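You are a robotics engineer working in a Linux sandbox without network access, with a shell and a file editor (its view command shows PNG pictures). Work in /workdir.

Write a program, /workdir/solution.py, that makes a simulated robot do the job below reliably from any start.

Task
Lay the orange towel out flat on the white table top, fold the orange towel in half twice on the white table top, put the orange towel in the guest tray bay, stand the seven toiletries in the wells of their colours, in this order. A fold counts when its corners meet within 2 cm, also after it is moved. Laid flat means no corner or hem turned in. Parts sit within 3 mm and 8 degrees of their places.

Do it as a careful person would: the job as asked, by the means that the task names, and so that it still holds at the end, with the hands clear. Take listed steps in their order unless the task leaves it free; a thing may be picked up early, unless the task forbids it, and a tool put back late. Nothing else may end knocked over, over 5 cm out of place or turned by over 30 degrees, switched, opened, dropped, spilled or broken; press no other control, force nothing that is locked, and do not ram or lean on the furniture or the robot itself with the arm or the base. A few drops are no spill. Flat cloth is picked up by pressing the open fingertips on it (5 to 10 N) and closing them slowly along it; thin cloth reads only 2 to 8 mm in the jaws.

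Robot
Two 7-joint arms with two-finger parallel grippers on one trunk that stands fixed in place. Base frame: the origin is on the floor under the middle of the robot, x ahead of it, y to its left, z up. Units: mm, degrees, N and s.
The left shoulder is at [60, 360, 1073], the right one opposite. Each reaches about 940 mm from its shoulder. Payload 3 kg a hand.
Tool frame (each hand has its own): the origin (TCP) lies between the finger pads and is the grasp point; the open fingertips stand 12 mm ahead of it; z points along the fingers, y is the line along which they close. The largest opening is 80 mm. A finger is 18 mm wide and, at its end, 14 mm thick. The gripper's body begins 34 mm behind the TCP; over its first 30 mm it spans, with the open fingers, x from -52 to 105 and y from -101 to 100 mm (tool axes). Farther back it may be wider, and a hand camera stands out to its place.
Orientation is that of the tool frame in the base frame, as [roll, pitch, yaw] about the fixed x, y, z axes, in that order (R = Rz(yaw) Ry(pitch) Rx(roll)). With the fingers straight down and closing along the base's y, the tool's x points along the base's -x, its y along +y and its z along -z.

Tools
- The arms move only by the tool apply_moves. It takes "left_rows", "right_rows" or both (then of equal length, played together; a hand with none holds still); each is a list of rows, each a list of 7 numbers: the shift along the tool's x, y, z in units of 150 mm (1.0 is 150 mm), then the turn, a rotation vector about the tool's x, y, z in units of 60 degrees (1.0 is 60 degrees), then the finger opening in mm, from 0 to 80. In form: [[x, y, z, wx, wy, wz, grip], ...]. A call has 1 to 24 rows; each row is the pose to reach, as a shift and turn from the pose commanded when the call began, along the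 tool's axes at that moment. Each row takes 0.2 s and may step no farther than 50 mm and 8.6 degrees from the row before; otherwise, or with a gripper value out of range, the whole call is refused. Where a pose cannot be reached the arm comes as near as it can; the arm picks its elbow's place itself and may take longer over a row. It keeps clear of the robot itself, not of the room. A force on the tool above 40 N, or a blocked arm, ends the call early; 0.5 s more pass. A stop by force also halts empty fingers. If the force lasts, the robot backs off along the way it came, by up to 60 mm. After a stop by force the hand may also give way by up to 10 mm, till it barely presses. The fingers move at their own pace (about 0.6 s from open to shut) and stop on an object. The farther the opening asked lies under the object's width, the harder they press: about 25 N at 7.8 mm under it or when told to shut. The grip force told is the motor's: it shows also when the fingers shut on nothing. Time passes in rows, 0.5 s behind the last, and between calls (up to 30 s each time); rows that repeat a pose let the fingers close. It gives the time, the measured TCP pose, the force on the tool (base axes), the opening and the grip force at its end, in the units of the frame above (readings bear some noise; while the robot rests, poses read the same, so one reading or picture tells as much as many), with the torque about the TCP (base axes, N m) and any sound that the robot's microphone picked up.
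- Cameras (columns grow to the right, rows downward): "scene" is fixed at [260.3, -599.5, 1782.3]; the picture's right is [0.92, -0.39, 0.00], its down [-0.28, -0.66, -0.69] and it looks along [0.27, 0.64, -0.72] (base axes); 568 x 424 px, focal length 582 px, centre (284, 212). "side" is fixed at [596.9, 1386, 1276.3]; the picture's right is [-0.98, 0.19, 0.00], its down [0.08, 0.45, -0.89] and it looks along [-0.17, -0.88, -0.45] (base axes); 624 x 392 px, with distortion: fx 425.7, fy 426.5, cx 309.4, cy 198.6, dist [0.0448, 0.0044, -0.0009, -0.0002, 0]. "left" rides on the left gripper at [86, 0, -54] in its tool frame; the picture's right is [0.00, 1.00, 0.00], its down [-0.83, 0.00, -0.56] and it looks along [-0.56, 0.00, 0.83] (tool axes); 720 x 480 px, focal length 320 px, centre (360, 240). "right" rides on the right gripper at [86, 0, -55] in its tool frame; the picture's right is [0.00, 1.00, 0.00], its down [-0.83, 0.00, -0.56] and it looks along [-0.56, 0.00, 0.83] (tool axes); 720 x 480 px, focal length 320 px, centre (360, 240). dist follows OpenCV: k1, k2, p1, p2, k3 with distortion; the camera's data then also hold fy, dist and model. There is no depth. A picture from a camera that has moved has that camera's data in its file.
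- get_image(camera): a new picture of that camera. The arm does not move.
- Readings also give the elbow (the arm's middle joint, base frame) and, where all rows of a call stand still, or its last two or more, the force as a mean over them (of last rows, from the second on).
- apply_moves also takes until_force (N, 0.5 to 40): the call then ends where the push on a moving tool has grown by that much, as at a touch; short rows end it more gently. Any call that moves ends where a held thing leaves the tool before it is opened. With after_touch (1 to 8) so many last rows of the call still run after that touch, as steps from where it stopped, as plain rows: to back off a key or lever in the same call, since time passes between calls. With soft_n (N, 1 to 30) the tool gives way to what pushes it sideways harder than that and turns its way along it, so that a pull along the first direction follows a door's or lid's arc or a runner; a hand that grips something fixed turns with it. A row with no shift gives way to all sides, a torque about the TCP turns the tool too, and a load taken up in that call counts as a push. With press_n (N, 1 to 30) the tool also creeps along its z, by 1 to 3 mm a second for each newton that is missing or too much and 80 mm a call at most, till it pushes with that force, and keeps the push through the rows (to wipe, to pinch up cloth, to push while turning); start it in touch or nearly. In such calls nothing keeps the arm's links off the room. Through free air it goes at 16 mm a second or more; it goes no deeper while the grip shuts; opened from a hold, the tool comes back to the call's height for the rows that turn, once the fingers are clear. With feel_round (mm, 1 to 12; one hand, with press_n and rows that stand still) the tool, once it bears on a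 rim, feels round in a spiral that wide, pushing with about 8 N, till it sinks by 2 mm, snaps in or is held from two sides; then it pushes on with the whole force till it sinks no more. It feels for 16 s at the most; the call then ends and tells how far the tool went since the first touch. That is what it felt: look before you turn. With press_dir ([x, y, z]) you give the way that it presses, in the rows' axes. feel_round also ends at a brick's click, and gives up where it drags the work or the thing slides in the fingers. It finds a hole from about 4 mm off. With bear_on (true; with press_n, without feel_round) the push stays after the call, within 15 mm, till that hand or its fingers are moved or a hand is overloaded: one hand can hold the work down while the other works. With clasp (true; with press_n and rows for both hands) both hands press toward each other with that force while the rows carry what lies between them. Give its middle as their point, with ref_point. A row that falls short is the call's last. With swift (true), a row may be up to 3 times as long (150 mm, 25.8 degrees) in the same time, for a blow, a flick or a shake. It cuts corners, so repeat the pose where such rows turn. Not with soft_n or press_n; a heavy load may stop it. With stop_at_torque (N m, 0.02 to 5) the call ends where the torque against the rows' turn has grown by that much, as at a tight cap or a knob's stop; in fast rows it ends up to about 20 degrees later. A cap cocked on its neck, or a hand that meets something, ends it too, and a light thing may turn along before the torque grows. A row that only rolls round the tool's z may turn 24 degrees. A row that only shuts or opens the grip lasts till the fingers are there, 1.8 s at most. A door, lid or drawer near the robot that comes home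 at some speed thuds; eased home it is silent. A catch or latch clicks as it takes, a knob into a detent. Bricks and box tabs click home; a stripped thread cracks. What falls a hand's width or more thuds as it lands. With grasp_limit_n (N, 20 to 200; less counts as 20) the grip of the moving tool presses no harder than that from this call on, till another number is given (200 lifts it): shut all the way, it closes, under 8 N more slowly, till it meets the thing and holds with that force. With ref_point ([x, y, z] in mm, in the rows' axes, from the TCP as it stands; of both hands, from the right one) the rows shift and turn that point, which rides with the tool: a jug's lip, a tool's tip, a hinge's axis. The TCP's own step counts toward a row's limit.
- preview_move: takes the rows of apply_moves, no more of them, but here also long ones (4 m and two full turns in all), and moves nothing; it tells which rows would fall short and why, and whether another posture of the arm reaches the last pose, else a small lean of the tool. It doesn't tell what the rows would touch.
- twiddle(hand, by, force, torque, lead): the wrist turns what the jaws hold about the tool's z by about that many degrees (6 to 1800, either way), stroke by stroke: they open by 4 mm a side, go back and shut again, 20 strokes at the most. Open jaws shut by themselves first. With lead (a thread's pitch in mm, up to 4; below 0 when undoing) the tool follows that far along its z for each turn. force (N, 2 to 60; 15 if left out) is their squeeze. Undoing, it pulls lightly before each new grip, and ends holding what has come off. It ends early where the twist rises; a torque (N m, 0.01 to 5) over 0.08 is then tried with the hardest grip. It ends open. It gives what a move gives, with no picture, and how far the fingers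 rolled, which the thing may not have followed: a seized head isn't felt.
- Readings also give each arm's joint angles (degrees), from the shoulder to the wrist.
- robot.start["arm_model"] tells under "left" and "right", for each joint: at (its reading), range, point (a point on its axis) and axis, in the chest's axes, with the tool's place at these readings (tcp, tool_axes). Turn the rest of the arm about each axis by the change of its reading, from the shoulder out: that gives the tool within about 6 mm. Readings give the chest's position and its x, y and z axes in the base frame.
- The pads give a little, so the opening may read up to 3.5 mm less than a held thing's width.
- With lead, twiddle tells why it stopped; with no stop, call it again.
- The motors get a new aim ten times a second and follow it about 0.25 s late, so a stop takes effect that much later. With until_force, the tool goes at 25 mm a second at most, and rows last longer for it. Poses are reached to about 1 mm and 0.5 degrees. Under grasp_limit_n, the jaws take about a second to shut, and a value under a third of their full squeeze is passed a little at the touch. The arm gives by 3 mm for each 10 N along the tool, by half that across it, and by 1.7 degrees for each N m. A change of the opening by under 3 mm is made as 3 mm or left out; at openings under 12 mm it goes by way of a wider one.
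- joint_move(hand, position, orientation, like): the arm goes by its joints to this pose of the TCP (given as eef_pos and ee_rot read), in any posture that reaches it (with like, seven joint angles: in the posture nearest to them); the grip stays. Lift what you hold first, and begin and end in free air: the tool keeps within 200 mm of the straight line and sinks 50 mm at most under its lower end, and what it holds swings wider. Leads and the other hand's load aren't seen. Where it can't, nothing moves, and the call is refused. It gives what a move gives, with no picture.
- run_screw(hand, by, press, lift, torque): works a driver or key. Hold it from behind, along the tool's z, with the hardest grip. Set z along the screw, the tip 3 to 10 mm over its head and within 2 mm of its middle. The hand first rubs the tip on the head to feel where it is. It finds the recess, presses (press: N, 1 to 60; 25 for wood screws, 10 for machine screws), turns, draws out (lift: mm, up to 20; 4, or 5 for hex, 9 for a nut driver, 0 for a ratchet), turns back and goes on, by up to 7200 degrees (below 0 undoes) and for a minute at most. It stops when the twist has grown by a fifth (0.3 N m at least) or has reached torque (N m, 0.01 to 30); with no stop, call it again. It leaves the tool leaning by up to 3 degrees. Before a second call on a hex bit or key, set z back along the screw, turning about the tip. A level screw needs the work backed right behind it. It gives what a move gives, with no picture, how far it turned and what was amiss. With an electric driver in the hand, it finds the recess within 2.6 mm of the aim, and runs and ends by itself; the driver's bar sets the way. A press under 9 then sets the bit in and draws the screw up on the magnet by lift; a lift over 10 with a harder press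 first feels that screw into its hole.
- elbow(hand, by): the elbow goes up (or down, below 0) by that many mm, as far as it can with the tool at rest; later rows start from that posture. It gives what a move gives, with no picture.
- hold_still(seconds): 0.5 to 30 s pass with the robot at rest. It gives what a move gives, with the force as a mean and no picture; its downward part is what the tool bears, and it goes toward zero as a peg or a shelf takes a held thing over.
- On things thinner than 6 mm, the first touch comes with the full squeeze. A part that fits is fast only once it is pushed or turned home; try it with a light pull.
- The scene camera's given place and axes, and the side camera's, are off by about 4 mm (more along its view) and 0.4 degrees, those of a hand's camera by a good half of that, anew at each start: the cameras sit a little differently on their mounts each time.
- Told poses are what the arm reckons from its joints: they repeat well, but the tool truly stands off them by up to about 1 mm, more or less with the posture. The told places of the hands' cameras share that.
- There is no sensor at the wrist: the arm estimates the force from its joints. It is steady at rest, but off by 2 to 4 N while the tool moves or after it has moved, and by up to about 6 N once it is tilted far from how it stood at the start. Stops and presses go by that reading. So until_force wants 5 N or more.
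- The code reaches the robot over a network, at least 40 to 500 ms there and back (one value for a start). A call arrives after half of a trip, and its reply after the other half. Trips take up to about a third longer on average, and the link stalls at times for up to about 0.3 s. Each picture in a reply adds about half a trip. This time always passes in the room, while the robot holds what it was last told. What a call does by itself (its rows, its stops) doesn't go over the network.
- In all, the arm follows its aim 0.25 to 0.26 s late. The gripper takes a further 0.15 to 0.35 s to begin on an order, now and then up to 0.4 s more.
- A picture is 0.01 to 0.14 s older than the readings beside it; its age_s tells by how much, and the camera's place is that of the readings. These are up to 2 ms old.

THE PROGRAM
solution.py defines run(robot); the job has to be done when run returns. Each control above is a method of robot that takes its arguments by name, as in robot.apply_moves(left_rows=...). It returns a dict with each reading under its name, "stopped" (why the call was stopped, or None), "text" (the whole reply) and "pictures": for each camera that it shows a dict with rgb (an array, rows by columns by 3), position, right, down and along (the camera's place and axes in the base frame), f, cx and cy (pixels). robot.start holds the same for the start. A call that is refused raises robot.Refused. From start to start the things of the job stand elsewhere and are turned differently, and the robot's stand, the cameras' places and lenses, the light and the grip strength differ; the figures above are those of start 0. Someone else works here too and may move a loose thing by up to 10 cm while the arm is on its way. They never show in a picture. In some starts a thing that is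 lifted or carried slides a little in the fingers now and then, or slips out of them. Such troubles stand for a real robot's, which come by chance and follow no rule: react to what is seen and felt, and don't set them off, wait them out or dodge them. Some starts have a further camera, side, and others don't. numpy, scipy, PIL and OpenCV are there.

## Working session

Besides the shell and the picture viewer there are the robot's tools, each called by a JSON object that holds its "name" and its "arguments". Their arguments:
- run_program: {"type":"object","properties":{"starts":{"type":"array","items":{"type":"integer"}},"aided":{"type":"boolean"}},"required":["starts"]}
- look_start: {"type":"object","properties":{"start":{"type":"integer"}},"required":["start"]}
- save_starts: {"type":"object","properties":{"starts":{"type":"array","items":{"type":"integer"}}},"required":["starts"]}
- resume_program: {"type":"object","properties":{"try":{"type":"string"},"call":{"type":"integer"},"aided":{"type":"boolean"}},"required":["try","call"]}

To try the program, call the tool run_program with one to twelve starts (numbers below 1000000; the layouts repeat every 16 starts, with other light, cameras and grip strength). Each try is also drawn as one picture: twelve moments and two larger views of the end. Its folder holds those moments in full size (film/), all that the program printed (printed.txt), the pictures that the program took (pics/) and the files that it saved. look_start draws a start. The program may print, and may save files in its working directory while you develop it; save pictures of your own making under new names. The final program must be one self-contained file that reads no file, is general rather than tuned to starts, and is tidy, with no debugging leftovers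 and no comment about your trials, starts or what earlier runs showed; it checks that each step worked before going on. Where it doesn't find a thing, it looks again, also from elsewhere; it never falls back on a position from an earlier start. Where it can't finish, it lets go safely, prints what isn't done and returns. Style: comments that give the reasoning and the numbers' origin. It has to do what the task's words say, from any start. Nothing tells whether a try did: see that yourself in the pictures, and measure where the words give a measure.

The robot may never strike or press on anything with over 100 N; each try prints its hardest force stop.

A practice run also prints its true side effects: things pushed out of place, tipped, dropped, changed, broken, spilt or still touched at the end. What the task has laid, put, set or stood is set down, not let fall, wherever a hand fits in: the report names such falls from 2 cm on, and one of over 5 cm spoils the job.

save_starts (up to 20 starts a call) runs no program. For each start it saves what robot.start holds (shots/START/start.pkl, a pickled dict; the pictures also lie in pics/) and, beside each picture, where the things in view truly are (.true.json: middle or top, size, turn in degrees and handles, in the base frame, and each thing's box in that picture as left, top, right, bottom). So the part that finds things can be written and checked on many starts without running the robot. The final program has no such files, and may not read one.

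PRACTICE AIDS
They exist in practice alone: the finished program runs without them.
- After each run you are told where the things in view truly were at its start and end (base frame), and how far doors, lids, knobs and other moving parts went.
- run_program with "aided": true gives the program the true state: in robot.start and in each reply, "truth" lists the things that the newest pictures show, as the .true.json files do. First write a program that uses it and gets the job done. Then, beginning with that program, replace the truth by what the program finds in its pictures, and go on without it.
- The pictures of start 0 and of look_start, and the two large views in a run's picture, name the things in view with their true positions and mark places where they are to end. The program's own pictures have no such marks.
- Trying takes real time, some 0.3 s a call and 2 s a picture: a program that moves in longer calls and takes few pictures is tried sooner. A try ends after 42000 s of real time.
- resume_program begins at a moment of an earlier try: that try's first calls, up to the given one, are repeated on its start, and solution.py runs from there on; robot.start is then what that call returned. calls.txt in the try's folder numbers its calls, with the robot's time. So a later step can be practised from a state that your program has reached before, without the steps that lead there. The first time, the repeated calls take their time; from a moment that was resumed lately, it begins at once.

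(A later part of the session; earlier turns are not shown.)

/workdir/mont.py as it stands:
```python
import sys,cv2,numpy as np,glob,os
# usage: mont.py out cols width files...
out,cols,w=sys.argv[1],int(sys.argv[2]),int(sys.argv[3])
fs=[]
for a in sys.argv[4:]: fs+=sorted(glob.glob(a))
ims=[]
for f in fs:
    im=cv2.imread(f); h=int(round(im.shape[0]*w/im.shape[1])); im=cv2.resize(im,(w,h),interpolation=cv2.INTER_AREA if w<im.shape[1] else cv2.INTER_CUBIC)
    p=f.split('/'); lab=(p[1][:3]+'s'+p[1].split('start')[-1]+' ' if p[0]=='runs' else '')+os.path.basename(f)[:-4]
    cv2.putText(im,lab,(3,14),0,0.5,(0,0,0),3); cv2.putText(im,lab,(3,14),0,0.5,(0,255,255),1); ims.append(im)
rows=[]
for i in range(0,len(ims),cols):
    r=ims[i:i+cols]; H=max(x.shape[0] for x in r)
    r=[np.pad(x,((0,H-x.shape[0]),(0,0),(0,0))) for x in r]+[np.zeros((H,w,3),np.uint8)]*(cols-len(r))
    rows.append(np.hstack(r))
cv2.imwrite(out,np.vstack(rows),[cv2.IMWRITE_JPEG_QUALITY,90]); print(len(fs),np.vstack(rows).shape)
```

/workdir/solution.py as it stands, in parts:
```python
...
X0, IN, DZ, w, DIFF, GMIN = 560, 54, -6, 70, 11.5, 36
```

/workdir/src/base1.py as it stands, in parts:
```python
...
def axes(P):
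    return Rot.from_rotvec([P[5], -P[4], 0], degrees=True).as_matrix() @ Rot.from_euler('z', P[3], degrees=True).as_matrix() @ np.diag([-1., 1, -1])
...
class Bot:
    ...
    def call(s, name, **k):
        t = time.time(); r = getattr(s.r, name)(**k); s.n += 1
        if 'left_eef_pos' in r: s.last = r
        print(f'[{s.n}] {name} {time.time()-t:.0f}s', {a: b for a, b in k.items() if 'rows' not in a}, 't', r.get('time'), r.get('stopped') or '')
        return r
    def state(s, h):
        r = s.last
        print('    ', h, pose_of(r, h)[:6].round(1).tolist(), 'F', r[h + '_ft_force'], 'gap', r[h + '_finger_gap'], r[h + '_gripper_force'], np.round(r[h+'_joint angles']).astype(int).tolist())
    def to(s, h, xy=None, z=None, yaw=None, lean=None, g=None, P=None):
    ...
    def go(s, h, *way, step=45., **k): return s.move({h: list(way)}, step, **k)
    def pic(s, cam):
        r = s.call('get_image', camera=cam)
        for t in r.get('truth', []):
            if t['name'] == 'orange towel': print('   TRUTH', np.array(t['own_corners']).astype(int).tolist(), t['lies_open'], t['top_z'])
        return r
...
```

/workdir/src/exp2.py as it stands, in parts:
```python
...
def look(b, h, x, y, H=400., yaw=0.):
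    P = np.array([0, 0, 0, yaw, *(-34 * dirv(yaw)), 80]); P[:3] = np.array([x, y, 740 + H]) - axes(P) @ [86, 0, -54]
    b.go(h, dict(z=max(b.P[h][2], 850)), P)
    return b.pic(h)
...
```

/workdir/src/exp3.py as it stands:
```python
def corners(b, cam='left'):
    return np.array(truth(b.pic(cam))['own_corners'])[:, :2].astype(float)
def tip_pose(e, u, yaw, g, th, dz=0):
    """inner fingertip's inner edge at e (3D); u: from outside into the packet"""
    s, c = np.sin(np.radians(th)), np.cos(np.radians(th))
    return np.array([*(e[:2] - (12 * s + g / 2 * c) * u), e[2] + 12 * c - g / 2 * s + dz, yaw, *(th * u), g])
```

{"name": "resume_program", "arguments": {"try": "017_start5", "call": 93, "aided": true}}

```text
start 5: the program ran to its end; ended at 215 s after 15 calls; force stops 0; side effects: none; picture: runs/018_start5/film.png
truly, at the start (base frame, mm): orange towel middle [497.0, 103.0, 764.0], its own corners [[428.0, 78.0, 743.0], [514.0, -4.0, 743.0], [567.0, 233.0, 743.0], [391.0, 96.0, 743.0]], 24% lying open; white table top top [565.0, 40.0, 740.0], turned -90.0 degrees; guest tray bay top [440.0, -218.0, 746.0], turned -90.0 degrees; green shampoo miniature middle [753.0, -338.0, 782.0], turned -30.0 degrees; yellow conditioner miniature middle [803.0, -104.0, 782.0], turned -153.0 degrees; blue shower gel miniature middle [732.0, 40.0, 777.0], turned 66.0 degrees; pink body lotion miniature middle [702.0, -223.0, 777.0], turned -153.0 degrees; purple bath foam miniature middle [773.0, -182.0, 785.0], turned -51.0 degrees; white hand wash miniature middle [596.0, -59.0, 779.0], turned -47.0 degrees; red face cream pot middle [818.0, -257.0, 765.0], turned 159.0 degrees; bamboo guest tray middle [440.0, -250.0, 753.0], turned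 -90.0 degrees; hand towel middle [832.0, -6.0, 965.0], its own corners [[837.0, -146.0, 828.0], [844.0, 135.0, 835.0], [824.0, 127.0, 853.0], [824.0, -144.0, 859.0]], 8% lying open
truly, at the end (base frame, mm): orange towel middle [448.0, -217.0, 759.0], its own corners [[339.0, -280.0, 749.0], [342.0, -291.0, 754.0], [326.0, -281.0, 757.0], [337.0, -294.0, 767.0]], 27% lying open; white table top top [565.0, 40.0, 740.0], turned -90.0 degrees; guest tray bay top [440.0, -218.0, 746.0], turned -90.0 degrees; green shampoo miniature middle [753.0, -338.0, 782.0], turned -30.0 degrees; yellow conditioner miniature middle [803.0, -104.0, 782.0], turned -153.0 degrees; blue shower gel miniature middle [732.0, 40.0, 777.0], turned 66.0 degrees; pink body lotion miniature middle [702.0, -223.0, 777.0], turned -153.0 degrees; purple bath foam miniature middle [773.0, -182.0, 785.0], turned -51.0 degrees; white hand wash miniature middle [596.0, -59.0, 779.0], turned -47.0 degrees; red face cream pot middle [818.0, -257.0, 765.0], turned 159.0 degrees; bamboo guest tray middle [440.0, -250.0, 753.0], turned -90.0 degrees; folded pyjama top middle [487.0, 793.0, 771.0], turned -89.0 degrees; hand towel middle [832.0, -6.0, 965.0], its own corners [[837.0, -146.0, 828.0], [844.0, 135.0, 835.0], [824.0, 127.0, 853.0], [824.0, -144.0, 859.0]], 8% lying open
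[1] apply_moves 32s {} t 188.4 
     right [499.2, 101.2, 1060.0, 46.1, 0.0, -0.3] F [-1.0, 1.4, -2.3] gap 11.2 29.3 [35, 16, 13, 99, -4, 66, 3]
[2] apply_moves 12s {} t 190.2 
     right [499.3, 101.2, 1060.1, 0.1, 0.1, -0.3] F [0.2, 0.0, -0.9] gap 11.0 28.8 [39, 16, 9, 99, -3, 65, 48]
[3] apply_moves 21s {} t 194.8 
     left [500.6, 197.7, 1073.3, -90.1, 0.2, -56.1] F [2.1, -1.2, 0.8] gap 79.9 0.0 [82, -49, -73, 146, 13, 39, -88]
[4] get_image 1s {'camera': 'left'} t None 
   TRUTH [[446, 133, 1039], [437, 120, 1053], [446, 127, 1064], [423, 85, 1082]] 0.06 1093.0
[5] apply_moves 19s {} t 198.4 
     left [451.3, 500.6, 1000.5, 0.4, 0.5, -0.4] F [0.5, -0.3, -0.6] gap 79.9 0.0 [20, -22, -40, 148, -18, 50, -6]
[6] apply_moves 17s {} t 201.4 
     right [538.5, -221.1, 1071.4, 89.4, 0.4, -0.1] F [-0.1, -1.3, -2.7] gap 10.6 28.5 [20, -8, -4, 128, -1, 60, -72]
[7] get_image 1s {'camera': 'right'} t None 
   TRUTH [[492, -264, 1048], [501, -276, 1060], [504, -269, 1069], [528, -296, 1089]] 0.07 1105.0
[8] apply_moves 30s {} t 206.4 
     right [372.7, -221.4, 780.0, 90.2, 13.2, 0.0] F [0.2, 0.0, -0.1] gap 10.6 28.2 [54, 18, -27, 169, -6, -17, -55]
[9] get_image 1s {'camera': 'right'} t None 
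   TRUTH [[340, -271, 749], [344, -277, 753], [336, -265, 770], [354, -293, 796]] 0.24 813.0
[10] apply_moves 11s {} t 208.4 
     right [346.8, -222.3, 776.5, 90.1, 8.4, -0.1] F [1.0, -1.1, -1.1] gap 67.9 0.2 [50, 15, -23, 171, -9, -12, -53]
[11] get_image 1s {'camera': 'right'} t None 
   TRUTH [[339, -280, 749], [342, -291, 754], [326, -281, 757], [337, -294, 767]] 0.27 787.0
[12] apply_moves 2s {} t 210.1 
     right [346.0, -222.0, 861.6, 89.9, -1.8, -1.1] F [-0.4, 0.0, -0.4] gap 67.9 0.1 [26, -11, 0, 170, 0, 24, -64]
[13] apply_moves 3s {} t 213.6 
     right [510.0, -221.9, 929.2, -0.2, -33.7, -0.1] F [-0.9, 1.0, -1.3] gap 78.8 0.1 [19, 17, -6, 116, 9, 80, 10]
[14] get_image 1s {'camera': 'right'} t None 
   TRUTH [[339, -280, 749], [342, -291, 754], [326, -281, 757], [337, -294, 767]] 0.27 787.0
[15] hold_still 1s {'seconds': 0.5} t 214.9
```

```bash
cd /workdir && d=$(ls -d runs/* | tail -1); python3 mont.py v/m.jpg 3 600 "$d/pics/*.png"
```

```text
5 (800, 1800, 3)
```

View /workdir/v/m.jpg

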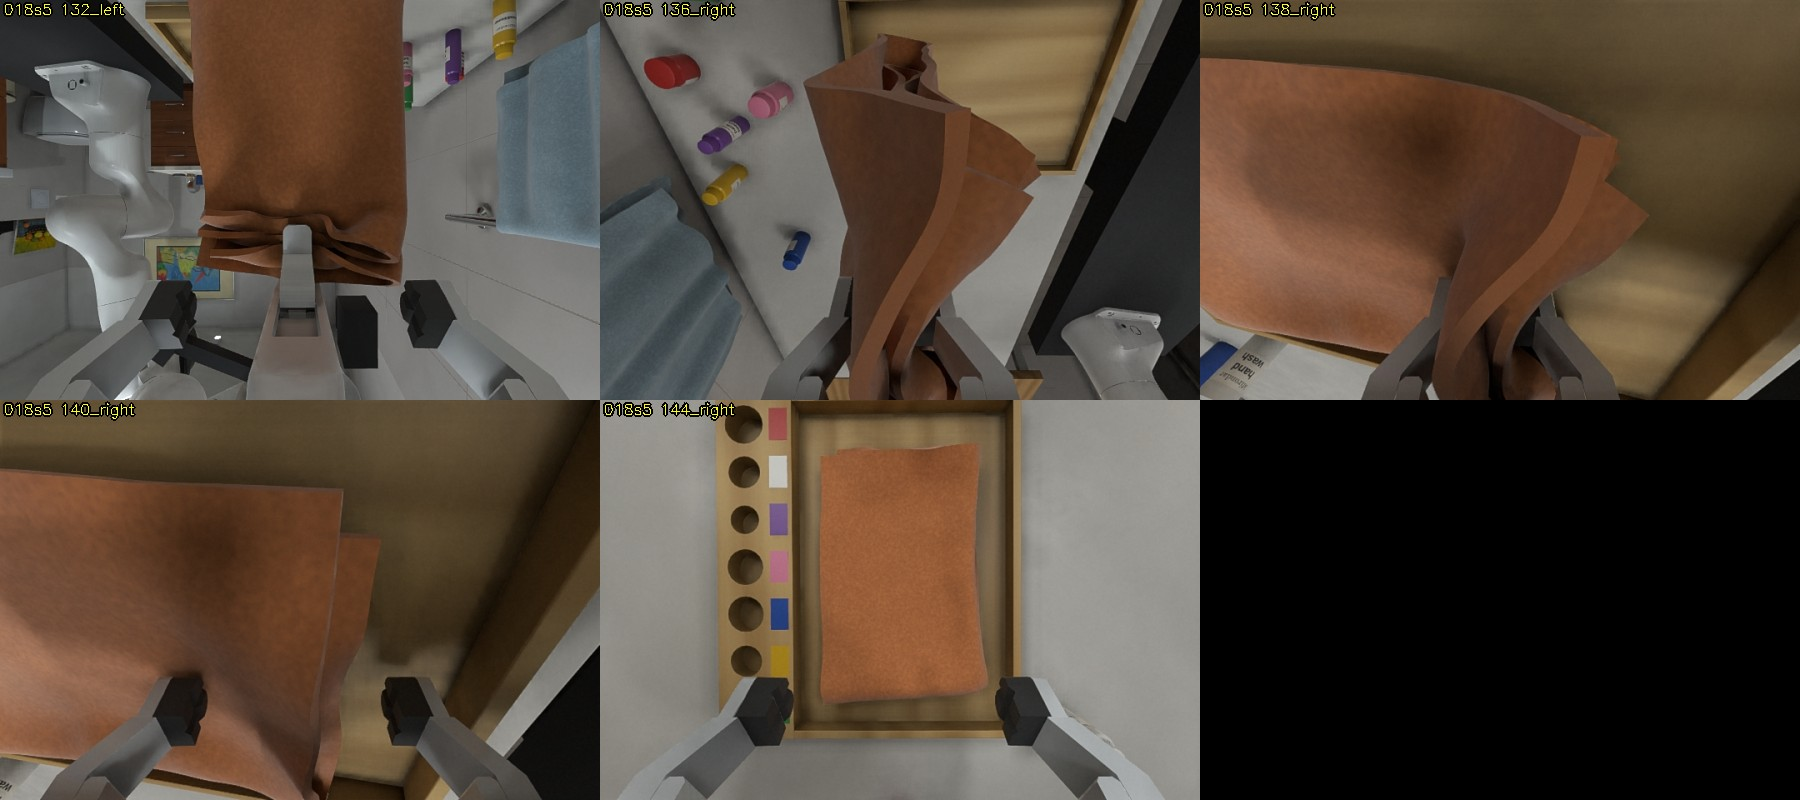

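```bash
cd /workdir && sed -i "s/'F', r\[h + '_ft_force'\],/'F', r[h + '_ft_force'], 'T', r[h + '_torque'],/" src/base1.py && cat > src/runY.py <<'EOF'
def run(robot):
    b = Bot(robot)
    b.go('right', dict(xy=(400, -560), z=1000, yaw=0))
    h = 'left'; u = np.array([0, -1.]); e = np.array([X0, 361 - IN, 754.]); yaw = -180
    th = lambda g: np.degrees(np.arcsin(DIFF / (max(g, GMIN) + 14)))
    b.go(h, *[tip_pose(e, u, yaw, w, th(w), dz) for dz in (80, 35, 15, 7, 3, 1, -1, -3, DZ)])
    b.pic(h)
    P = tip_pose(e, u, yaw, 20, th(20), DZ); P[6] = 0
    b.go(h, *[tip_pose(e, u, yaw, g, th(g), DZ) for g in np.linspace(w, 24, 11)[1:]], P, P, P)
    b.pic(h)
    y0 = b.P[h][1]
    b.go(h, dict(xy=(X0, y0 - 10), z=800, lean=(0, -12)), dict(xy=(X0, y0 - 110), z=950, lean=(0, 0)), dict(xy=(X0, y0 - 170), z=1060), step=30)
    b.pic(h); b.pic('side')
    bx, by = 440, -218
    b.go(h, dict(xy=(bx + 100, by), z=1070, yaw=-90), step=30)
    b.call('hold_still', seconds=1)
    b.pic(h); b.pic('side')
    u = np.array([1., 0]); e = np.array([bx - 122 + IN, by, 746 + 22.])
    P = tip_pose(e, u, -90, 13, th(20)); P[6] = 0
    b.go(h, dict(xy=(bx + 125, by), z=975), dict(xy=(bx + 90, by), z=935), dict(xy=(bx - 35, by), z=815), P, step=20)
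    b.pic(h)
    b.go(h, *[tip_pose(e, u, -90, g, th(g)) for g in np.linspace(20, 68, 6)]); b.pic(h)
    b.go(h, dict(z=810), dict(z=860))
    r = look(b, h, bx + 30, by, 280, -45)
    b.call('hold_still', seconds=.5)
EOF
cat src/base1.py src/see0.py src/exp2.py src/exp3.py src/runY.py > solution.py; echo "X0, IN, DZ, w, DIFF, GMIN = 552, 60, -5, 80, 9, 36" >> solution.py
```

```text
(no output)
```

{"name": "resume_program", "arguments": {"try": "010_start5", "call": 82, "aided": true}}

```text
start 5: the program ran to its end; ended at 202 s after 21 calls; force stops 0; side effects: none; picture: runs/019_start5/film.png
truly, at the start (base frame, mm): orange towel middle [497.0, 103.0, 764.0], its own corners [[428.0, 78.0, 743.0], [514.0, -4.0, 743.0], [567.0, 233.0, 743.0], [391.0, 96.0, 743.0]], 24% lying open; white table top top [565.0, 40.0, 740.0], turned -90.0 degrees; guest tray bay top [440.0, -218.0, 746.0], turned -90.0 degrees; green shampoo miniature middle [753.0, -338.0, 782.0], turned -30.0 degrees; yellow conditioner miniature middle [803.0, -104.0, 782.0], turned -153.0 degrees; blue shower gel miniature middle [732.0, 40.0, 777.0], turned 66.0 degrees; pink body lotion miniature middle [702.0, -223.0, 777.0], turned -153.0 degrees; purple bath foam miniature middle [773.0, -182.0, 785.0], turned -51.0 degrees; white hand wash miniature middle [596.0, -59.0, 779.0], turned -47.0 degrees; red face cream pot middle [818.0, -257.0, 765.0], turned 159.0 degrees; bamboo guest tray middle [440.0, -250.0, 753.0], turned -90.0 degrees; hand towel middle [832.0, -6.0, 965.0], its own corners [[837.0, -146.0, 828.0], [844.0, 135.0, 835.0], [824.0, 127.0, 853.0], [824.0, -144.0, 859.0]], 8% lying open
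truly, at the end (base frame, mm): orange towel middle [453.0, -223.0, 759.0], its own corners [[538.0, -162.0, 749.0], [573.0, -176.0, 757.0], [568.0, -175.0, 780.0], [552.0, -142.0, 777.0]], 26% lying open; white table top top [565.0, 40.0, 740.0], turned -90.0 degrees; guest tray bay top [440.0, -218.0, 746.0], turned -90.0 degrees; green shampoo miniature middle [753.0, -338.0, 782.0], turned -30.0 degrees; yellow conditioner miniature middle [803.0, -104.0, 782.0], turned -153.0 degrees; blue shower gel miniature middle [732.0, 40.0, 777.0], turned 66.0 degrees; pink body lotion miniature middle [702.0, -223.0, 777.0], turned -153.0 degrees; purple bath foam miniature middle [773.0, -182.0, 785.0], turned -51.0 degrees; white hand wash miniature middle [596.0, -59.0, 779.0], turned -47.0 degrees; red face cream pot middle [818.0, -257.0, 765.0], turned 159.0 degrees; bamboo guest tray middle [440.0, -250.0, 753.0], turned -90.0 degrees; hand towel middle [832.0, -6.0, 965.0], its own corners [[837.0, -146.0, 828.0], [844.0, 135.0, 835.0], [824.0, 127.0, 853.0], [824.0, -144.0, 859.0]], 8% lying open
image 1s {'camera': 'left'} t None 
   TRUTH [[628, 125, 743], [631, 125, 750], [625, 115, 754], [631, 122, 766]] 0.27 784.0
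[5] apply_moves 20s {} t 181.0 
     left [554.2, 314.1, 762.9, -180.1, 0.5, -10.5] F [0.1, -1.8, 10.4] T [-0.12, -0.01, -0.11] gap 11.7 34.8 [-10, 28, 13, 136, 15, 16, -193]
[6] get_image 1s {'camera': 'left'} t None 
   TRUTH [[628, 127, 744], [632, 127, 751], [625, 118, 754], [631, 127, 767]] 0.24 784.0
[7] apply_moves 21s {} t 184.6 
     left [552.5, 143.2, 1060.0, -180.0, -0.2, -0.0] F [-1.2, -1.0, -1.7] T [-0.05, -0.11, -0.11] gap 11.0 31.8 [7, -1, 17, 121, 0, 60, -156]
[8] get_image 1s {'camera': 'left'} t None 
   TRUTH [[613, 154, 823], [605, 138, 839], [609, 130, 848], [631, 122, 869]] 0.07 1076.0
[9] get_image 2s {'camera': 'side'} t None 
   TRUTH [[612, 164, 823], [603, 152, 839], [608, 143, 847], [630, 134, 868]] 0.07 1076.0
[10] apply_moves 23s {} t 188.3 
     left [540.2, -217.7, 1068.6, -90.2, -0.1, 0.2] F [0.0, -0.8, 0.5] T [-0.07, 0.02, -0.19] gap 9.7 27.9 [41, 43, 17, 57, -12, 82, -35]
[11] hold_still 11s {'seconds': 1} t 189.9 
[12] get_image 1s {'camera': 'left'} t None 
   TRUTH [[523, -165, 828], [539, -179, 842], [548, -172, 853], [563, -146, 874]] 0.08 1087.0
[13] get_image 2s {'camera': 'side'} t None 
   TRUTH [[521, -166, 828], [538, -180, 842], [547, -172, 853], [561, -146, 874]] 0.08 1087.0
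[14] apply_moves 27s {} t 194.8 
     left [371.1, -217.4, 778.7, -89.9, 10.4, -0.2] F [3.1, 0.2, 2.0] T [0.12, 0.19, -0.07] gap 9.9 27.7 [57, 42, 6, 104, -26, 31, -7]
[15] get_image 1s {'camera': 'left'} t None 
   TRUTH [[538, -162, 749], [573, -176, 757], [568, -175, 780], [552, -142, 777]] 0.24 799.0
[16] apply_moves 10s {} t 196.8 
     left [344.2, -217.4, 774.4, -90.1, 6.6, 0.1] F [1.4, -1.5, 0.0] T [0.19, 0.16, -0.09] gap 67.9 0.1 [55, 42, 9, 106, -23, 32, -8]
[17] get_image 1s {'camera': 'left'} t None 
   TRUTH [[538, -162, 749], [573, -176, 757], [568, -175, 780], [552, -142, 777]] 0.26 796.0
[18] apply_moves 3s {} t 198.2 
     left [344.0, -218.2, 859.0, -90.2, 0.2, 0.1] F [0.2, -1.2, -0.5] T [0.07, -0.09, -0.15] gap 67.9 0.1 [48, 34, 17, 106, -14, 43, -17]
[19] apply_moves 2s {} t 200.5 
     left [452.8, -237.4, 906.2, -58.4, -16.7, 17.1] F [1.8, -0.2, -0.4] T [0.0, 0.04, 0.13] gap 76.9 0.0 [53, 72, 10, 26, -5, 107, -1]
[20] get_image 1s {'camera': 'left'} t None 
   TRUTH [[538, -162, 749], [573, -176, 757], [568, -175, 780], [552, -142, 777]] 0.26 796.0
[21] hold_still 1s {'seconds': 0.5} t 201.7
```

```bash
cd /workdir && d=$(ls -d runs/* | tail -1); head -8 $d/printed.txt; python3 mont.py v/m.jpg 5 380 "$d/pics/*.png"
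```

```text
[1] apply_moves 2s {} t 169.5 
     right [399.3, -560.2, 999.9, 0.0, 0.3, 0.2] F [-0.3, -0.5, -0.6] T [0.04, 0.01, 0.0] gap 25.4 0.0 [-18, -22, -13, 152, -6, 49, -26]
[2] apply_moves 3s {} t 174.9 
     left [553.1, 342.9, 842.2, -180.2, 0.1, -5.2] F [1.7, -1.9, -0.8] T [0.12, -0.08, -0.13] gap 79.9 0.2 [5, 15, -3, 138, 14, 27, -190]
[3] apply_moves 4s {} t 177.1 
     left [553.5, 342.3, 759.9, -180.1, 0.1, -5.6] F [-1.8, 0.1, 6.9] T [-0.21, 0.0, -0.14] gap 79.9 0.1 [1, 28, 2, 136, 17, 17, -194]
[4] get_image 1s {'camera': 'left'} t None 
   TRUTH [[628, 125, 743], [631, 125, 750], [625, 115, 754], [631, 122, 766]] 0.27 784.0
9 (506, 1900, 3)
```

View /workdir/v/m.jpg

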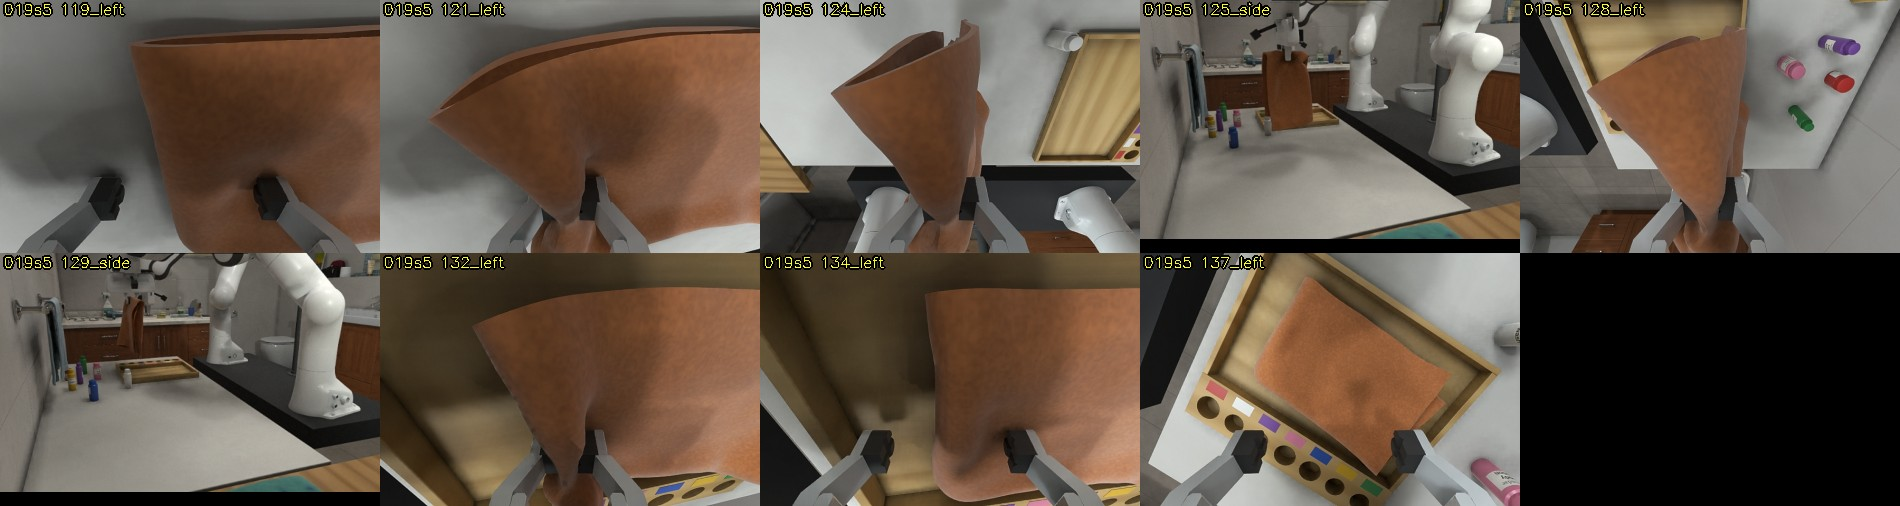

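```bash
cd /workdir && cat > src/runX.py <<'EOF'
def outside(b):
    P = np.array([0, 0, 0, 90, 0, 56, 80.]); c = b.P['left'][:3]; P[:3] = c + [0, -190, -20] - axes(P) @ [86, 0, -54]
    b.go('right', dict(xy=P[:2] + [0, -150], z=P[2], yaw=90, lean=(0, 56), g=80), P)
    b.pic('right')
    b.go('right', dict(xy=P[:2] + [0, -300], lean=(0, 56)))
def run(robot):
    b = Bot(robot)
    b.go('right', dict(xy=(500, -300), z=1000, yaw=90))
    h = 'left'; u = np.array([0, 1.]); e = np.array([X0, 118 + IN, 754.]); yaw = -180
    th = lambda g: np.degrees(np.arcsin(DIFF / (max(g, GMIN) + 14)))
    b.go(h, *[tip_pose(e, u, yaw, w, th(w), dz) for dz in (80, 35, 15, 7, 3)])
    b.go(h, *[tip_pose(e, u, yaw, w, th(w), dz) for dz in (0, -3, DZ)])
    for g0, g1 in ((w, 50), (50, 24)):
        b.go(h, *[tip_pose(e, u, yaw, g, th(g), DZ) for g in np.linspace(g0, g1, 6)[1:]])
    P = tip_pose(e, u, yaw, 16, th(20), DZ); P[6] = 0
    b.go(h, P, P, P)
    b.pic(h)
    y0 = b.P[h][1]
    b.go(h, dict(xy=(X0, y0 + 10), z=800, lean=(0, 10)), dict(xy=(X0, y0 + 70), z=900, lean=(0, 0)), step=30)
    outside(b)
    # second bite
    b.go(h, dict(xy=(X0, y0 + 10), z=800, lean=(0, 10)), P + [0, 0, 14, 0, 0, 0, 0], step=30)
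    b.go(h, *[tip_pose(e + [0, 8, 0], u, yaw, 24, 18, dz) for dz in (14, 14, 6, DZ)])
    P = tip_pose(e + [0, 8, 0], u, yaw, 16, 18, DZ); P[6] = 0
    b.go(h, P, P, P)
    b.pic(h)
    b.go(h, dict(xy=(X0, y0 + 15), z=800, lean=(0, 10)), dict(xy=(X0, y0 + 70), z=900, lean=(0, 0)), step=30)
    outside(b)
EOF
cat src/base1.py src/see0.py src/exp2.py src/exp3.py src/runX.py > solution.py; echo "X0, IN, DZ, w, DIFF, GMIN = 556, 66, -5, 80, 9, 36" >> solution.py
```

```text
(no output)
```

{"name": "resume_program", "arguments": {"try": "010_start5", "call": 82, "aided": true}}

```text
start 5: the program ran to its end; ended at 201 s after 20 calls; force stops 0; side effects: gt towel is still touched; picture: runs/020_start5/film.png
truly, at the start (base frame, mm): orange towel middle [497.0, 103.0, 764.0], its own corners [[428.0, 78.0, 743.0], [514.0, -4.0, 743.0], [567.0, 233.0, 743.0], [391.0, 96.0, 743.0]], 24% lying open; white table top top [565.0, 40.0, 740.0], turned -90.0 degrees; guest tray bay top [440.0, -218.0, 746.0], turned -90.0 degrees; green shampoo miniature middle [753.0, -338.0, 782.0], turned -30.0 degrees; yellow conditioner miniature middle [803.0, -104.0, 782.0], turned -153.0 degrees; blue shower gel miniature middle [732.0, 40.0, 777.0], turned 66.0 degrees; pink body lotion miniature middle [702.0, -223.0, 777.0], turned -153.0 degrees; purple bath foam miniature middle [773.0, -182.0, 785.0], turned -51.0 degrees; white hand wash miniature middle [596.0, -59.0, 779.0], turned -47.0 degrees; red face cream pot middle [818.0, -257.0, 765.0], turned 159.0 degrees; bamboo guest tray middle [440.0, -250.0, 753.0], turned -90.0 degrees; hand towel middle [832.0, -6.0, 965.0], its own corners [[837.0, -146.0, 828.0], [844.0, 135.0, 835.0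], [824.0, 127.0, 853.0], [824.0, -144.0, 859.0]], 8% lying open
truly, at the end (base frame, mm): orange towel middle [554.0, 263.0, 827.0], its own corners [[572.0, 188.0, 830.0], [609.0, 202.0, 880.0], [603.0, 206.0, 920.0], [622.0, 213.0, 919.0]], 14% lying open; white table top top [565.0, 40.0, 740.0], turned -90.0 degrees; guest tray bay top [440.0, -218.0, 746.0], turned -90.0 degrees; green shampoo miniature middle [753.0, -338.0, 782.0], turned -30.0 degrees; yellow conditioner miniature middle [803.0, -104.0, 782.0], turned -153.0 degrees; blue shower gel miniature middle [732.0, 40.0, 777.0], turned 66.0 degrees; pink body lotion miniature middle [702.0, -223.0, 777.0], turned -153.0 degrees; purple bath foam miniature middle [773.0, -182.0, 785.0], turned -51.0 degrees; white hand wash miniature middle [596.0, -59.0, 779.0], turned -47.0 degrees; red face cream pot middle [818.0, -257.0, 765.0], turned 159.0 degrees; bamboo guest tray middle [440.0, -250.0, 753.0], turned -90.0 degrees; hand towel middle [832.0, -6.0, 965.0], its own corners [[837.0, -146.0, 828.0], [844.0, 135.0, 835.0], [824.0, 127.0, 853.0], [824.0, -144.0, 859.0]], 8% lying open
} t 180.8 stopped in row 5 (left hand): the held thing left the tool; the commanded pose is now the measured one
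     left [557.5, 168.1, 762.5, -180.1, 0.4, 10.8] F [0.2, -2.5, 5.7] T [0.05, 0.08, -0.01] gap 23.2 3.0 [29, 32, -6, 125, -14, 27, -143]
[7] apply_moves 7s {} t 182.0 
     left [557.7, 173.0, 762.4, -180.1, 0.2, 10.4] F [2.1, -3.3, 9.3] T [0.01, 0.03, -0.04] gap 11.5 36.5 [28, 32, -6, 126, -14, 27, -144]
[8] get_image 1s {'camera': 'left'} t None 
   TRUTH [[607, 125, 743], [613, 129, 749], [599, 127, 771], [620, 131, 775]] 0.23 802.0
[9] apply_moves 17s {} t 184.8 
     left [555.9, 244.8, 898.7, -180.0, 0.0, -0.1] F [-1.3, -1.2, -1.0] T [0.09, -0.28, -0.07] gap 10.8 36.2 [13, 9, 0, 136, 0, 35, -167]
[10] apply_moves 23s {} t 187.8 
     right [557.1, 146.4, 921.8, 89.8, 0.2, 56.0] F [-0.7, -1.8, -0.4] T [-0.05, -0.16, -0.08] gap 79.9 0.0 [30, 32, 12, 106, 86, 34, -124]
[11] get_image 2s {'camera': 'right'} t None 
   TRUTH [[581, 191, 851], [613, 202, 896], [601, 205, 918], [622, 211, 918]] 0.14 941.0
[12] apply_moves 16s {} t 189.9 
     right [556.5, -154.1, 921.7, 89.8, 0.4, 56.2] F [-0.8, -1.6, -0.6] T [-0.05, 0.01, -0.11] gap 79.9 0.1 [8, 14, 1, 131, 76, 57, -138]
[13] apply_moves 13s {} t 191.5 
     left [556.8, 174.1, 773.2, -179.9, 0.2, 9.9] F [2.2, -2.3, 2.8] T [-0.09, -0.01, 0.02] gap 10.6 35.9 [26, 30, -5, 127, -15, 28, -144]
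[14] apply_moves 12s {} t 193.0 
     left [557.2, 176.3, 763.2, -180.0, 0.1, 17.8] F [-3.2, 0.5, 21.5] T [0.07, 0.15, -0.11] gap 23.4 0.0 [32, 33, -9, 123, -21, 33, -137]
[15] apply_moves 15s {} t 194.7 
     left [557.6, 178.5, 763.0, -180.1, 0.1, 17.8] F [0.4, -4.9, 15.9] T [0.04, 0.05, 0.07] gap 11.2 36.2 [32, 33, -9, 123, -21, 33, -137]
[16] get_image 1s {'camera': 'left'} t None 
   TRUTH [[586, 121, 749], [613, 139, 757], [606, 136, 778], [623, 144, 783]] 0.22 800.0
[17] apply_moves 18s {} t 196.7 
     left [556.4, 244.6, 898.5, -180.0, -0.1, 0.2] F [0.9, -1.5, -1.1] T [0.33, 0.13, -0.2] gap 10.3 32.7 [14, 9, -1, 135, 0, 36, -167]
[18] apply_moves 20s {} t 199.0 
     right [556.9, 146.8, 921.6, 89.8, 0.2, 56.1] F [-1.5, -1.7, -2.5] T [0.16, -0.28, -0.16] gap 79.9 0.1 [30, 32, 12, 106, 87, 34, -124]
[19] get_image 2s {'camera': 'right'} t None 
   TRUTH [[572, 188, 831], [609, 202, 881], [603, 206, 920], [622, 213, 919]] 0.14 941.0
[20] apply_moves 17s {} t 201.2 
     right [555.9, -153.4, 922.2, 89.8, 0.4, 56.2] F [-1.4, -0.8, -2.0] T [0.09, -0.17, -0.09] gap 79.9 0.1 [8, 14, 1, 132, 76, 57, -138]
```

```bash
cd /workdir && d=$(ls -d runs/* | tail -1); head -18 $d/printed.txt; python3 mont.py v/m.jpg 2 720 "$d/pics/*.png"
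```

```text
[1] apply_moves 1s {} t 168.2 
     right [499.3, -300.5, 1000.2, 90.1, 0.2, 0.3] F [-1.2, 1.1, -0.3] T [-0.15, -0.22, 0.03] gap 25.4 0.1 [11, -12, -3, 144, -1, 48, -82]
[2] apply_moves 4s {} t 173.7 
     left [557.1, 143.4, 841.6, -180.1, 0.1, 5.6] F [2.0, -0.2, 1.5] T [0.12, 0.28, 0.04] gap 79.9 0.2 [25, 22, 0, 127, -9, 34, -148]
[3] apply_moves 5s {} t 175.9 
     left [556.6, 143.6, 764.8, -180.1, 0.1, 5.6] F [1.4, -0.8, 0.9] T [0.06, -0.11, -0.04] gap 79.9 0.0 [26, 32, -2, 125, -10, 25, -147]
[4] apply_moves 4s {} t 177.1 
     left [557.3, 143.6, 759.3, -180.0, 0.2, 6.0] F [-0.1, -1.0, 7.7] T [0.41, 0.15, -0.07] gap 79.9 0.1 [26, 33, -2, 125, -10, 25, -146]
[5] apply_moves 8s {} t 178.8 
     left [557.3, 156.4, 759.9, -180.2, 0.2, 8.5] F [0.8, -4.0, 7.2] T [0.03, 0.01, -0.08] gap 48.8 0.1 [28, 33, -4, 125, -12, 26, -145]
[6] apply_moves 9s {} t 180.8 stopped in row 5 (left hand): the held thing left the tool; the commanded pose is now the measured one
     left [557.5, 168.1, 762.5, -180.1, 0.4, 10.8] F [0.2, -2.5, 5.7] T [0.05, 0.08, -0.01] gap 23.2 3.0 [29, 32, -6, 125, -14, 27, -143]
[7] apply_moves 7s {} t 182.0 
     left [557.7, 173.0, 762.4, -180.1, 0.2, 10.4] F [2.1, -3.3, 9.3] T [0.01, 0.03, -0.04] gap 11.5 36.5 [28, 32, -6, 126, -14, 27, -144]
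[8] get_image 1s {'camera': 'left'} t None 
   TRUTH [[607, 125, 743], [613, 129, 749], [599, 127, 771], [620, 131, 775]] 0.23 802.0
[9] apply_moves 17s {} t 184.8 
     left [555.9, 244.8, 898.7, -180.0, 0.0, -0.1] F [-1.3, -1.2, -1.0] T [0.09, -0.28, -0.07] gap 10.8 36.2 [13, 9, 0, 136, 0, 35, -167]
4 (960, 1440, 3)
```

View /workdir/v/m.jpg

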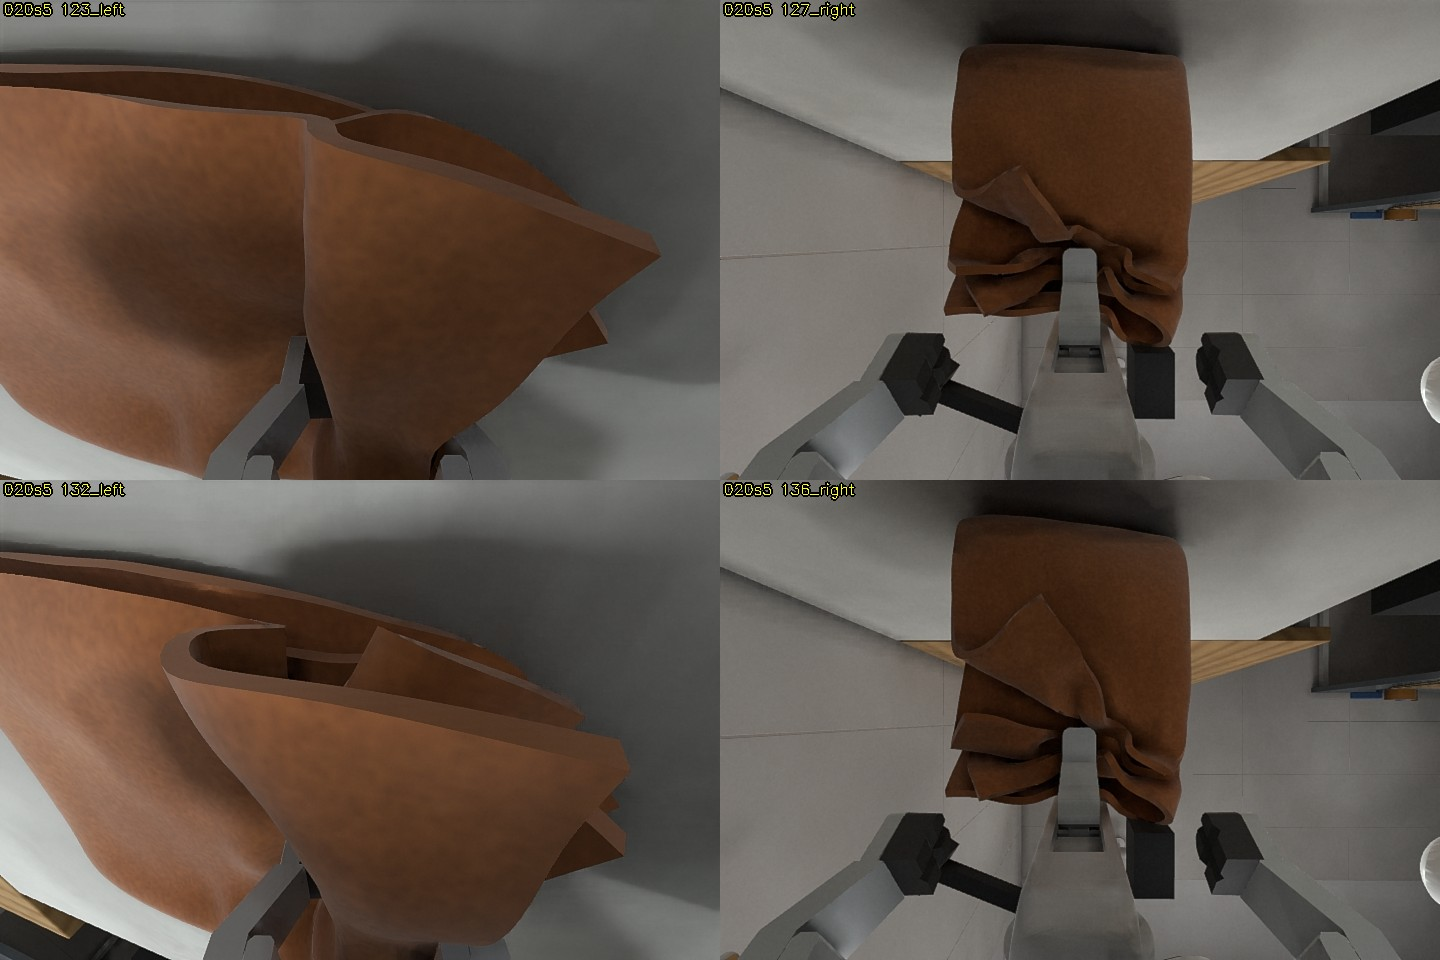

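```bash
cd /workdir && cat > src/runR.py <<'EOF'
def outside(b):
    P = np.array([0, 0, 0, 90, 0, 56, 80.]); c = b.P['left'][:3]; P[:3] = c + [0, -190, -20] - axes(P) @ [86, 0, -54]
    b.go('right', dict(xy=P[:2] + [0, -150], z=P[2], yaw=90, lean=(0, 56), g=80), P)
    b.pic('right')
def run(robot):
    b = Bot(robot)
    h = 'left'; u = np.array([0, 1.]); e = np.array([X0, 122 + IN, 754.]); yaw = -180
    th = lambda g: 0
    b.go(h, *[tip_pose(e, u, yaw, w, th(w), dz) for dz in (80, 35, 15, 7, 3, 0, DZ)])
    for g0, g1 in ((w, 50), (50, 30)):
        b.go(h, *[tip_pose(e, u, yaw, g, th(g), DZ) for g in np.linspace(g0, g1, 7)[1:]])
        b.pic(h)
    P = tip_pose(e, u, yaw, 24, th(20), DZ); P[6] = 0
    b.go(h, P, P, P)
    b.pic(h)
    y0 = b.P[h][1]
    b.go(h, dict(xy=(X0, y0 + 10), z=800, lean=(0, 0)), dict(xy=(X0, y0 + 70), z=900, lean=(0, 0)), step=30)
    b.pic(h)
    outside(b)
EOF
cat src/base1.py src/see0.py src/exp2.py src/exp3.py src/runR.py > solution.py; echo "X0, IN, DZ, w = 556, 88, -4, 72" >> solution.py
```

```text
(no output)
```

{"name": "resume_program", "arguments": {"try": "020_start5", "call": 83, "aided": true}}

```text
start 5: the program ran to its end; ended at 188 s after 12 calls; force stops 0; side effects: gt towel is still touched; picture: runs/021_start5/film.png
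truly, at the start (base frame, mm): orange towel middle [497.0, 103.0, 764.0], its own corners [[428.0, 78.0, 743.0], [514.0, -4.0, 743.0], [567.0, 233.0, 743.0], [391.0, 96.0, 743.0]], 24% lying open; white table top top [565.0, 40.0, 740.0], turned -90.0 degrees; guest tray bay top [440.0, -218.0, 746.0], turned -90.0 degrees; green shampoo miniature middle [753.0, -338.0, 782.0], turned -30.0 degrees; yellow conditioner miniature middle [803.0, -104.0, 782.0], turned -153.0 degrees; blue shower gel miniature middle [732.0, 40.0, 777.0], turned 66.0 degrees; pink body lotion miniature middle [702.0, -223.0, 777.0], turned -153.0 degrees; purple bath foam miniature middle [773.0, -182.0, 785.0], turned -51.0 degrees; white hand wash miniature middle [596.0, -59.0, 779.0], turned -47.0 degrees; red face cream pot middle [818.0, -257.0, 765.0], turned 159.0 degrees; bamboo guest tray middle [440.0, -250.0, 753.0], turned -90.0 degrees; hand towel middle [832.0, -6.0, 965.0], its own corners [[837.0, -146.0, 828.0], [844.0, 135.0, 835.0], [824.0, 127.0, 853.0], [824.0, -144.0, 859.0]], 8% lying open
truly, at the end (base frame, mm): orange towel middle [555.0, 276.0, 841.0], its own corners [[623.0, 253.0, 852.0], [627.0, 246.0, 864.0], [622.0, 241.0, 862.0], [626.0, 233.0, 881.0]], 9% lying open; white table top top [565.0, 40.0, 740.0], turned -90.0 degrees; guest tray bay top [440.0, -218.0, 746.0], turned -90.0 degrees; green shampoo miniature middle [753.0, -338.0, 782.0], turned -30.0 degrees; yellow conditioner miniature middle [803.0, -104.0, 782.0], turned -153.0 degrees; blue shower gel miniature middle [732.0, 40.0, 777.0], turned 66.0 degrees; pink body lotion miniature middle [702.0, -223.0, 777.0], turned -153.0 degrees; purple bath foam miniature middle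 [773.0, -182.0, 785.0], turned -51.0 degrees; white hand wash miniature middle [596.0, -59.0, 779.0], turned -47.0 degrees; red face cream pot middle [818.0, -257.0, 765.0], turned 159.0 degrees; hand towel middle [832.0, -6.0, 965.0], its own corners [[837.0, -146.0, 828.0], [844.0, 135.0, 835.0], [824.0, 127.0, 853.0], [824.0, -144.0, 859.0]], 8% lying open
[1] apply_moves 4s {} t 173.6 
     left [555.9, 174.2, 845.3, -180.2, -0.1, 0.1] F [2.4, -0.6, 1.6] T [0.21, 0.3, -0.01] gap 74.0 0.1 [20, 19, 0, 132, 0, 30, -159]
[2] apply_moves 8s {} t 175.9 
     left [556.1, 173.8, 765.1, -180.0, -0.1, 0.1] F [-1.8, 0.2, 9.6] T [0.05, -0.19, 0.02] gap 71.5 1.1 [21, 30, 0, 129, 0, 20, -160]
[3] apply_moves 10s {} t 177.7 
     left [556.9, 182.7, 765.4, -180.3, 0.3, -0.1] F [0.0, -3.9, 8.5] T [-0.01, -0.25, -0.01] gap 49.7 0.2 [20, 30, 0, 130, 0, 20, -161]
[4] get_image 1s {'camera': 'left'} t None 
   TRUTH [[626, 137, 743], [629, 137, 752], [621, 127, 754], [626, 131, 765]] 0.25 781.0
[5] apply_moves 12s {} t 179.7 
     left [557.0, 193.0, 766.2, -179.9, 0.1, -0.1] F [0.0, -4.6, 8.8] T [-0.05, -0.23, 0.06] gap 29.7 3.3 [18, 30, 0, 130, 0, 20, -162]
[6] get_image 1s {'camera': 'left'} t None 
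   TRUTH [[625, 153, 743], [627, 152, 752], [619, 143, 753], [624, 146, 765]] 0.22 791.0
[7] apply_moves 17s {} t 182.1 
     left [557.2, 196.9, 766.6, -180.2, 0.4, -0.3] F [0.8, -2.8, 11.0] T [-0.16, 0.04, -0.1] gap 18.4 33.5 [18, 30, 0, 131, 0, 19, -162]
[8] get_image 1s {'camera': 'left'} t None 
   TRUTH [[624, 163, 743], [626, 161, 750], [619, 152, 752], [624, 154, 763]] 0.21 793.0
[9] apply_moves 16s {} t 184.0 
     left [555.3, 268.0, 900.6, -180.2, -0.0, -0.2] F [-1.0, -1.4, -0.8] T [-0.11, -0.23, -0.08] gap 17.6 30.7 [10, 8, 0, 137, 0, 35, -170]
[10] get_image 1s {'camera': 'left'} t None 
   TRUTH [[623, 254, 853], [627, 247, 864], [622, 242, 863], [626, 235, 881]] 0.09 922.0
[11] apply_moves 20s {} t 187.9 
     right [557.0, 169.7, 918.4, 89.8, 0.0, 55.6] F [-0.5, -0.7, -2.4] T [0.07, -0.07, -0.04] gap 79.9 0.0 [33, 34, 12, 102, 85, 33, -122]
[12] get_image 1s {'camera': 'right'} t None 
   TRUTH [[623, 253, 853], [627, 246, 864], [622, 241, 862], [626, 233, 881]] 0.09 921.0
```

```bash
cd /workdir && d=$(ls -d runs/* | tail -1); python3 mont.py v/m.jpg 3 500 "$d/pics/*.png"
```

```text
5 (666, 1500, 3)
```

View /workdir/v/m.jpg

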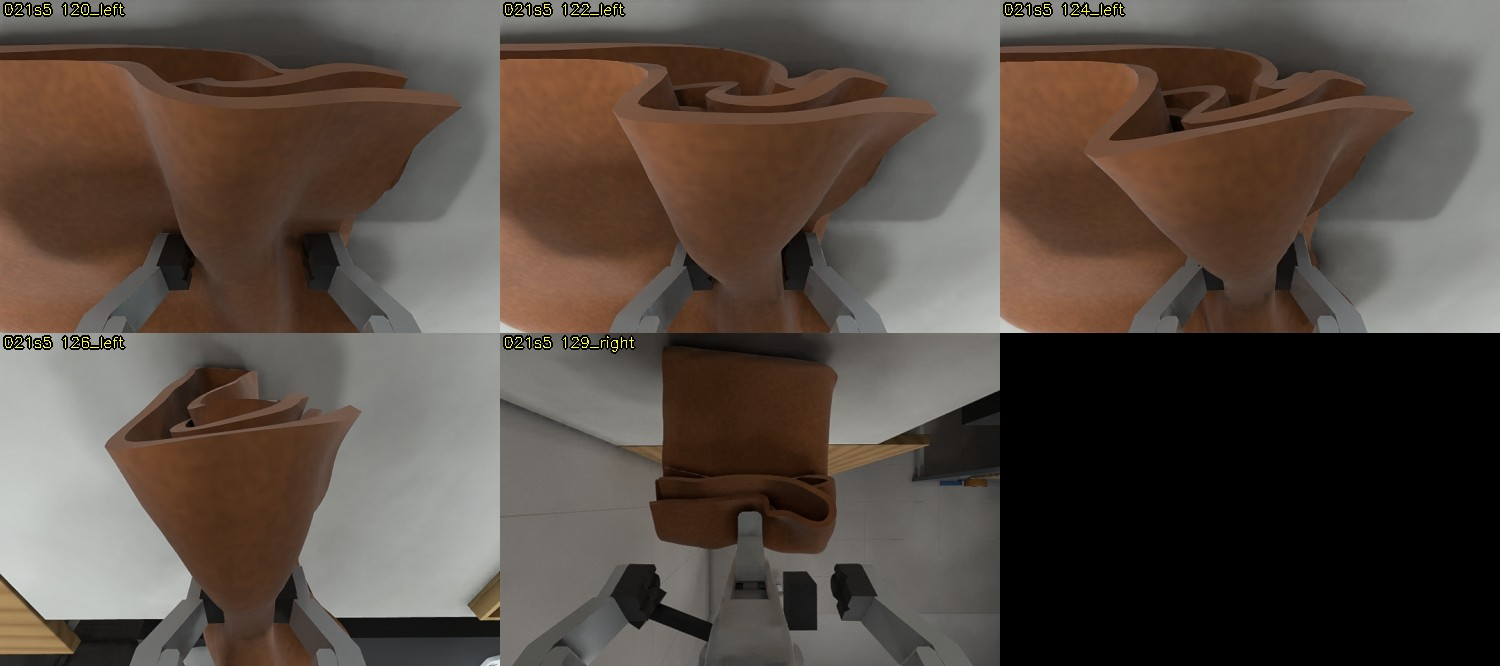

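```bash
cd /workdir && cat > src/runR2.py <<'EOF'
def run(robot):
    b = Bot(robot)
    h = 'left'
    b.go('right', dict(xy=(500, -50), lean=(0, 56)), dict(xy=(400, -600), z=1000, yaw=0))
    bx, by = 440, -218
    b.go(h, dict(z=1040), dict(xy=(bx - 100, by), z=1020, yaw=-90), step=30)
    b.call('hold_still', seconds=1)
    b.pic(h); b.pic('side')
    u = np.array([-1., 0]); e = np.array([bx + 120 - IN, by, 760.])
    P = tip_pose(e, u, -90, 18, 0, 2); P[6] = 0
    b.go(h, dict(xy=(bx - 118, by), z=925), dict(xy=(bx - 85, by), z=890), dict(xy=(bx + 15, by), z=800), P, P + [0, 0, -5, 0, 0, 0, 0], step=20)
    b.pic(h)
    b.go(h, *[tip_pose(e, u, -90, g, 0, -3) for g in np.linspace(22, 76, 12)]); b.pic(h)
    b.go(h, dict(z=810), dict(z=860))
    r = look(b, h, bx + 30, by, 280, -45)
    b.call('hold_still', seconds=.5)
EOF
cat src/base1.py src/see0.py src/exp2.py src/exp3.py src/runR2.py > solution.py; echo "X0, IN, DZ, w = 556, 88, -4, 72" >> solution.py
```

```text
(no output)
```

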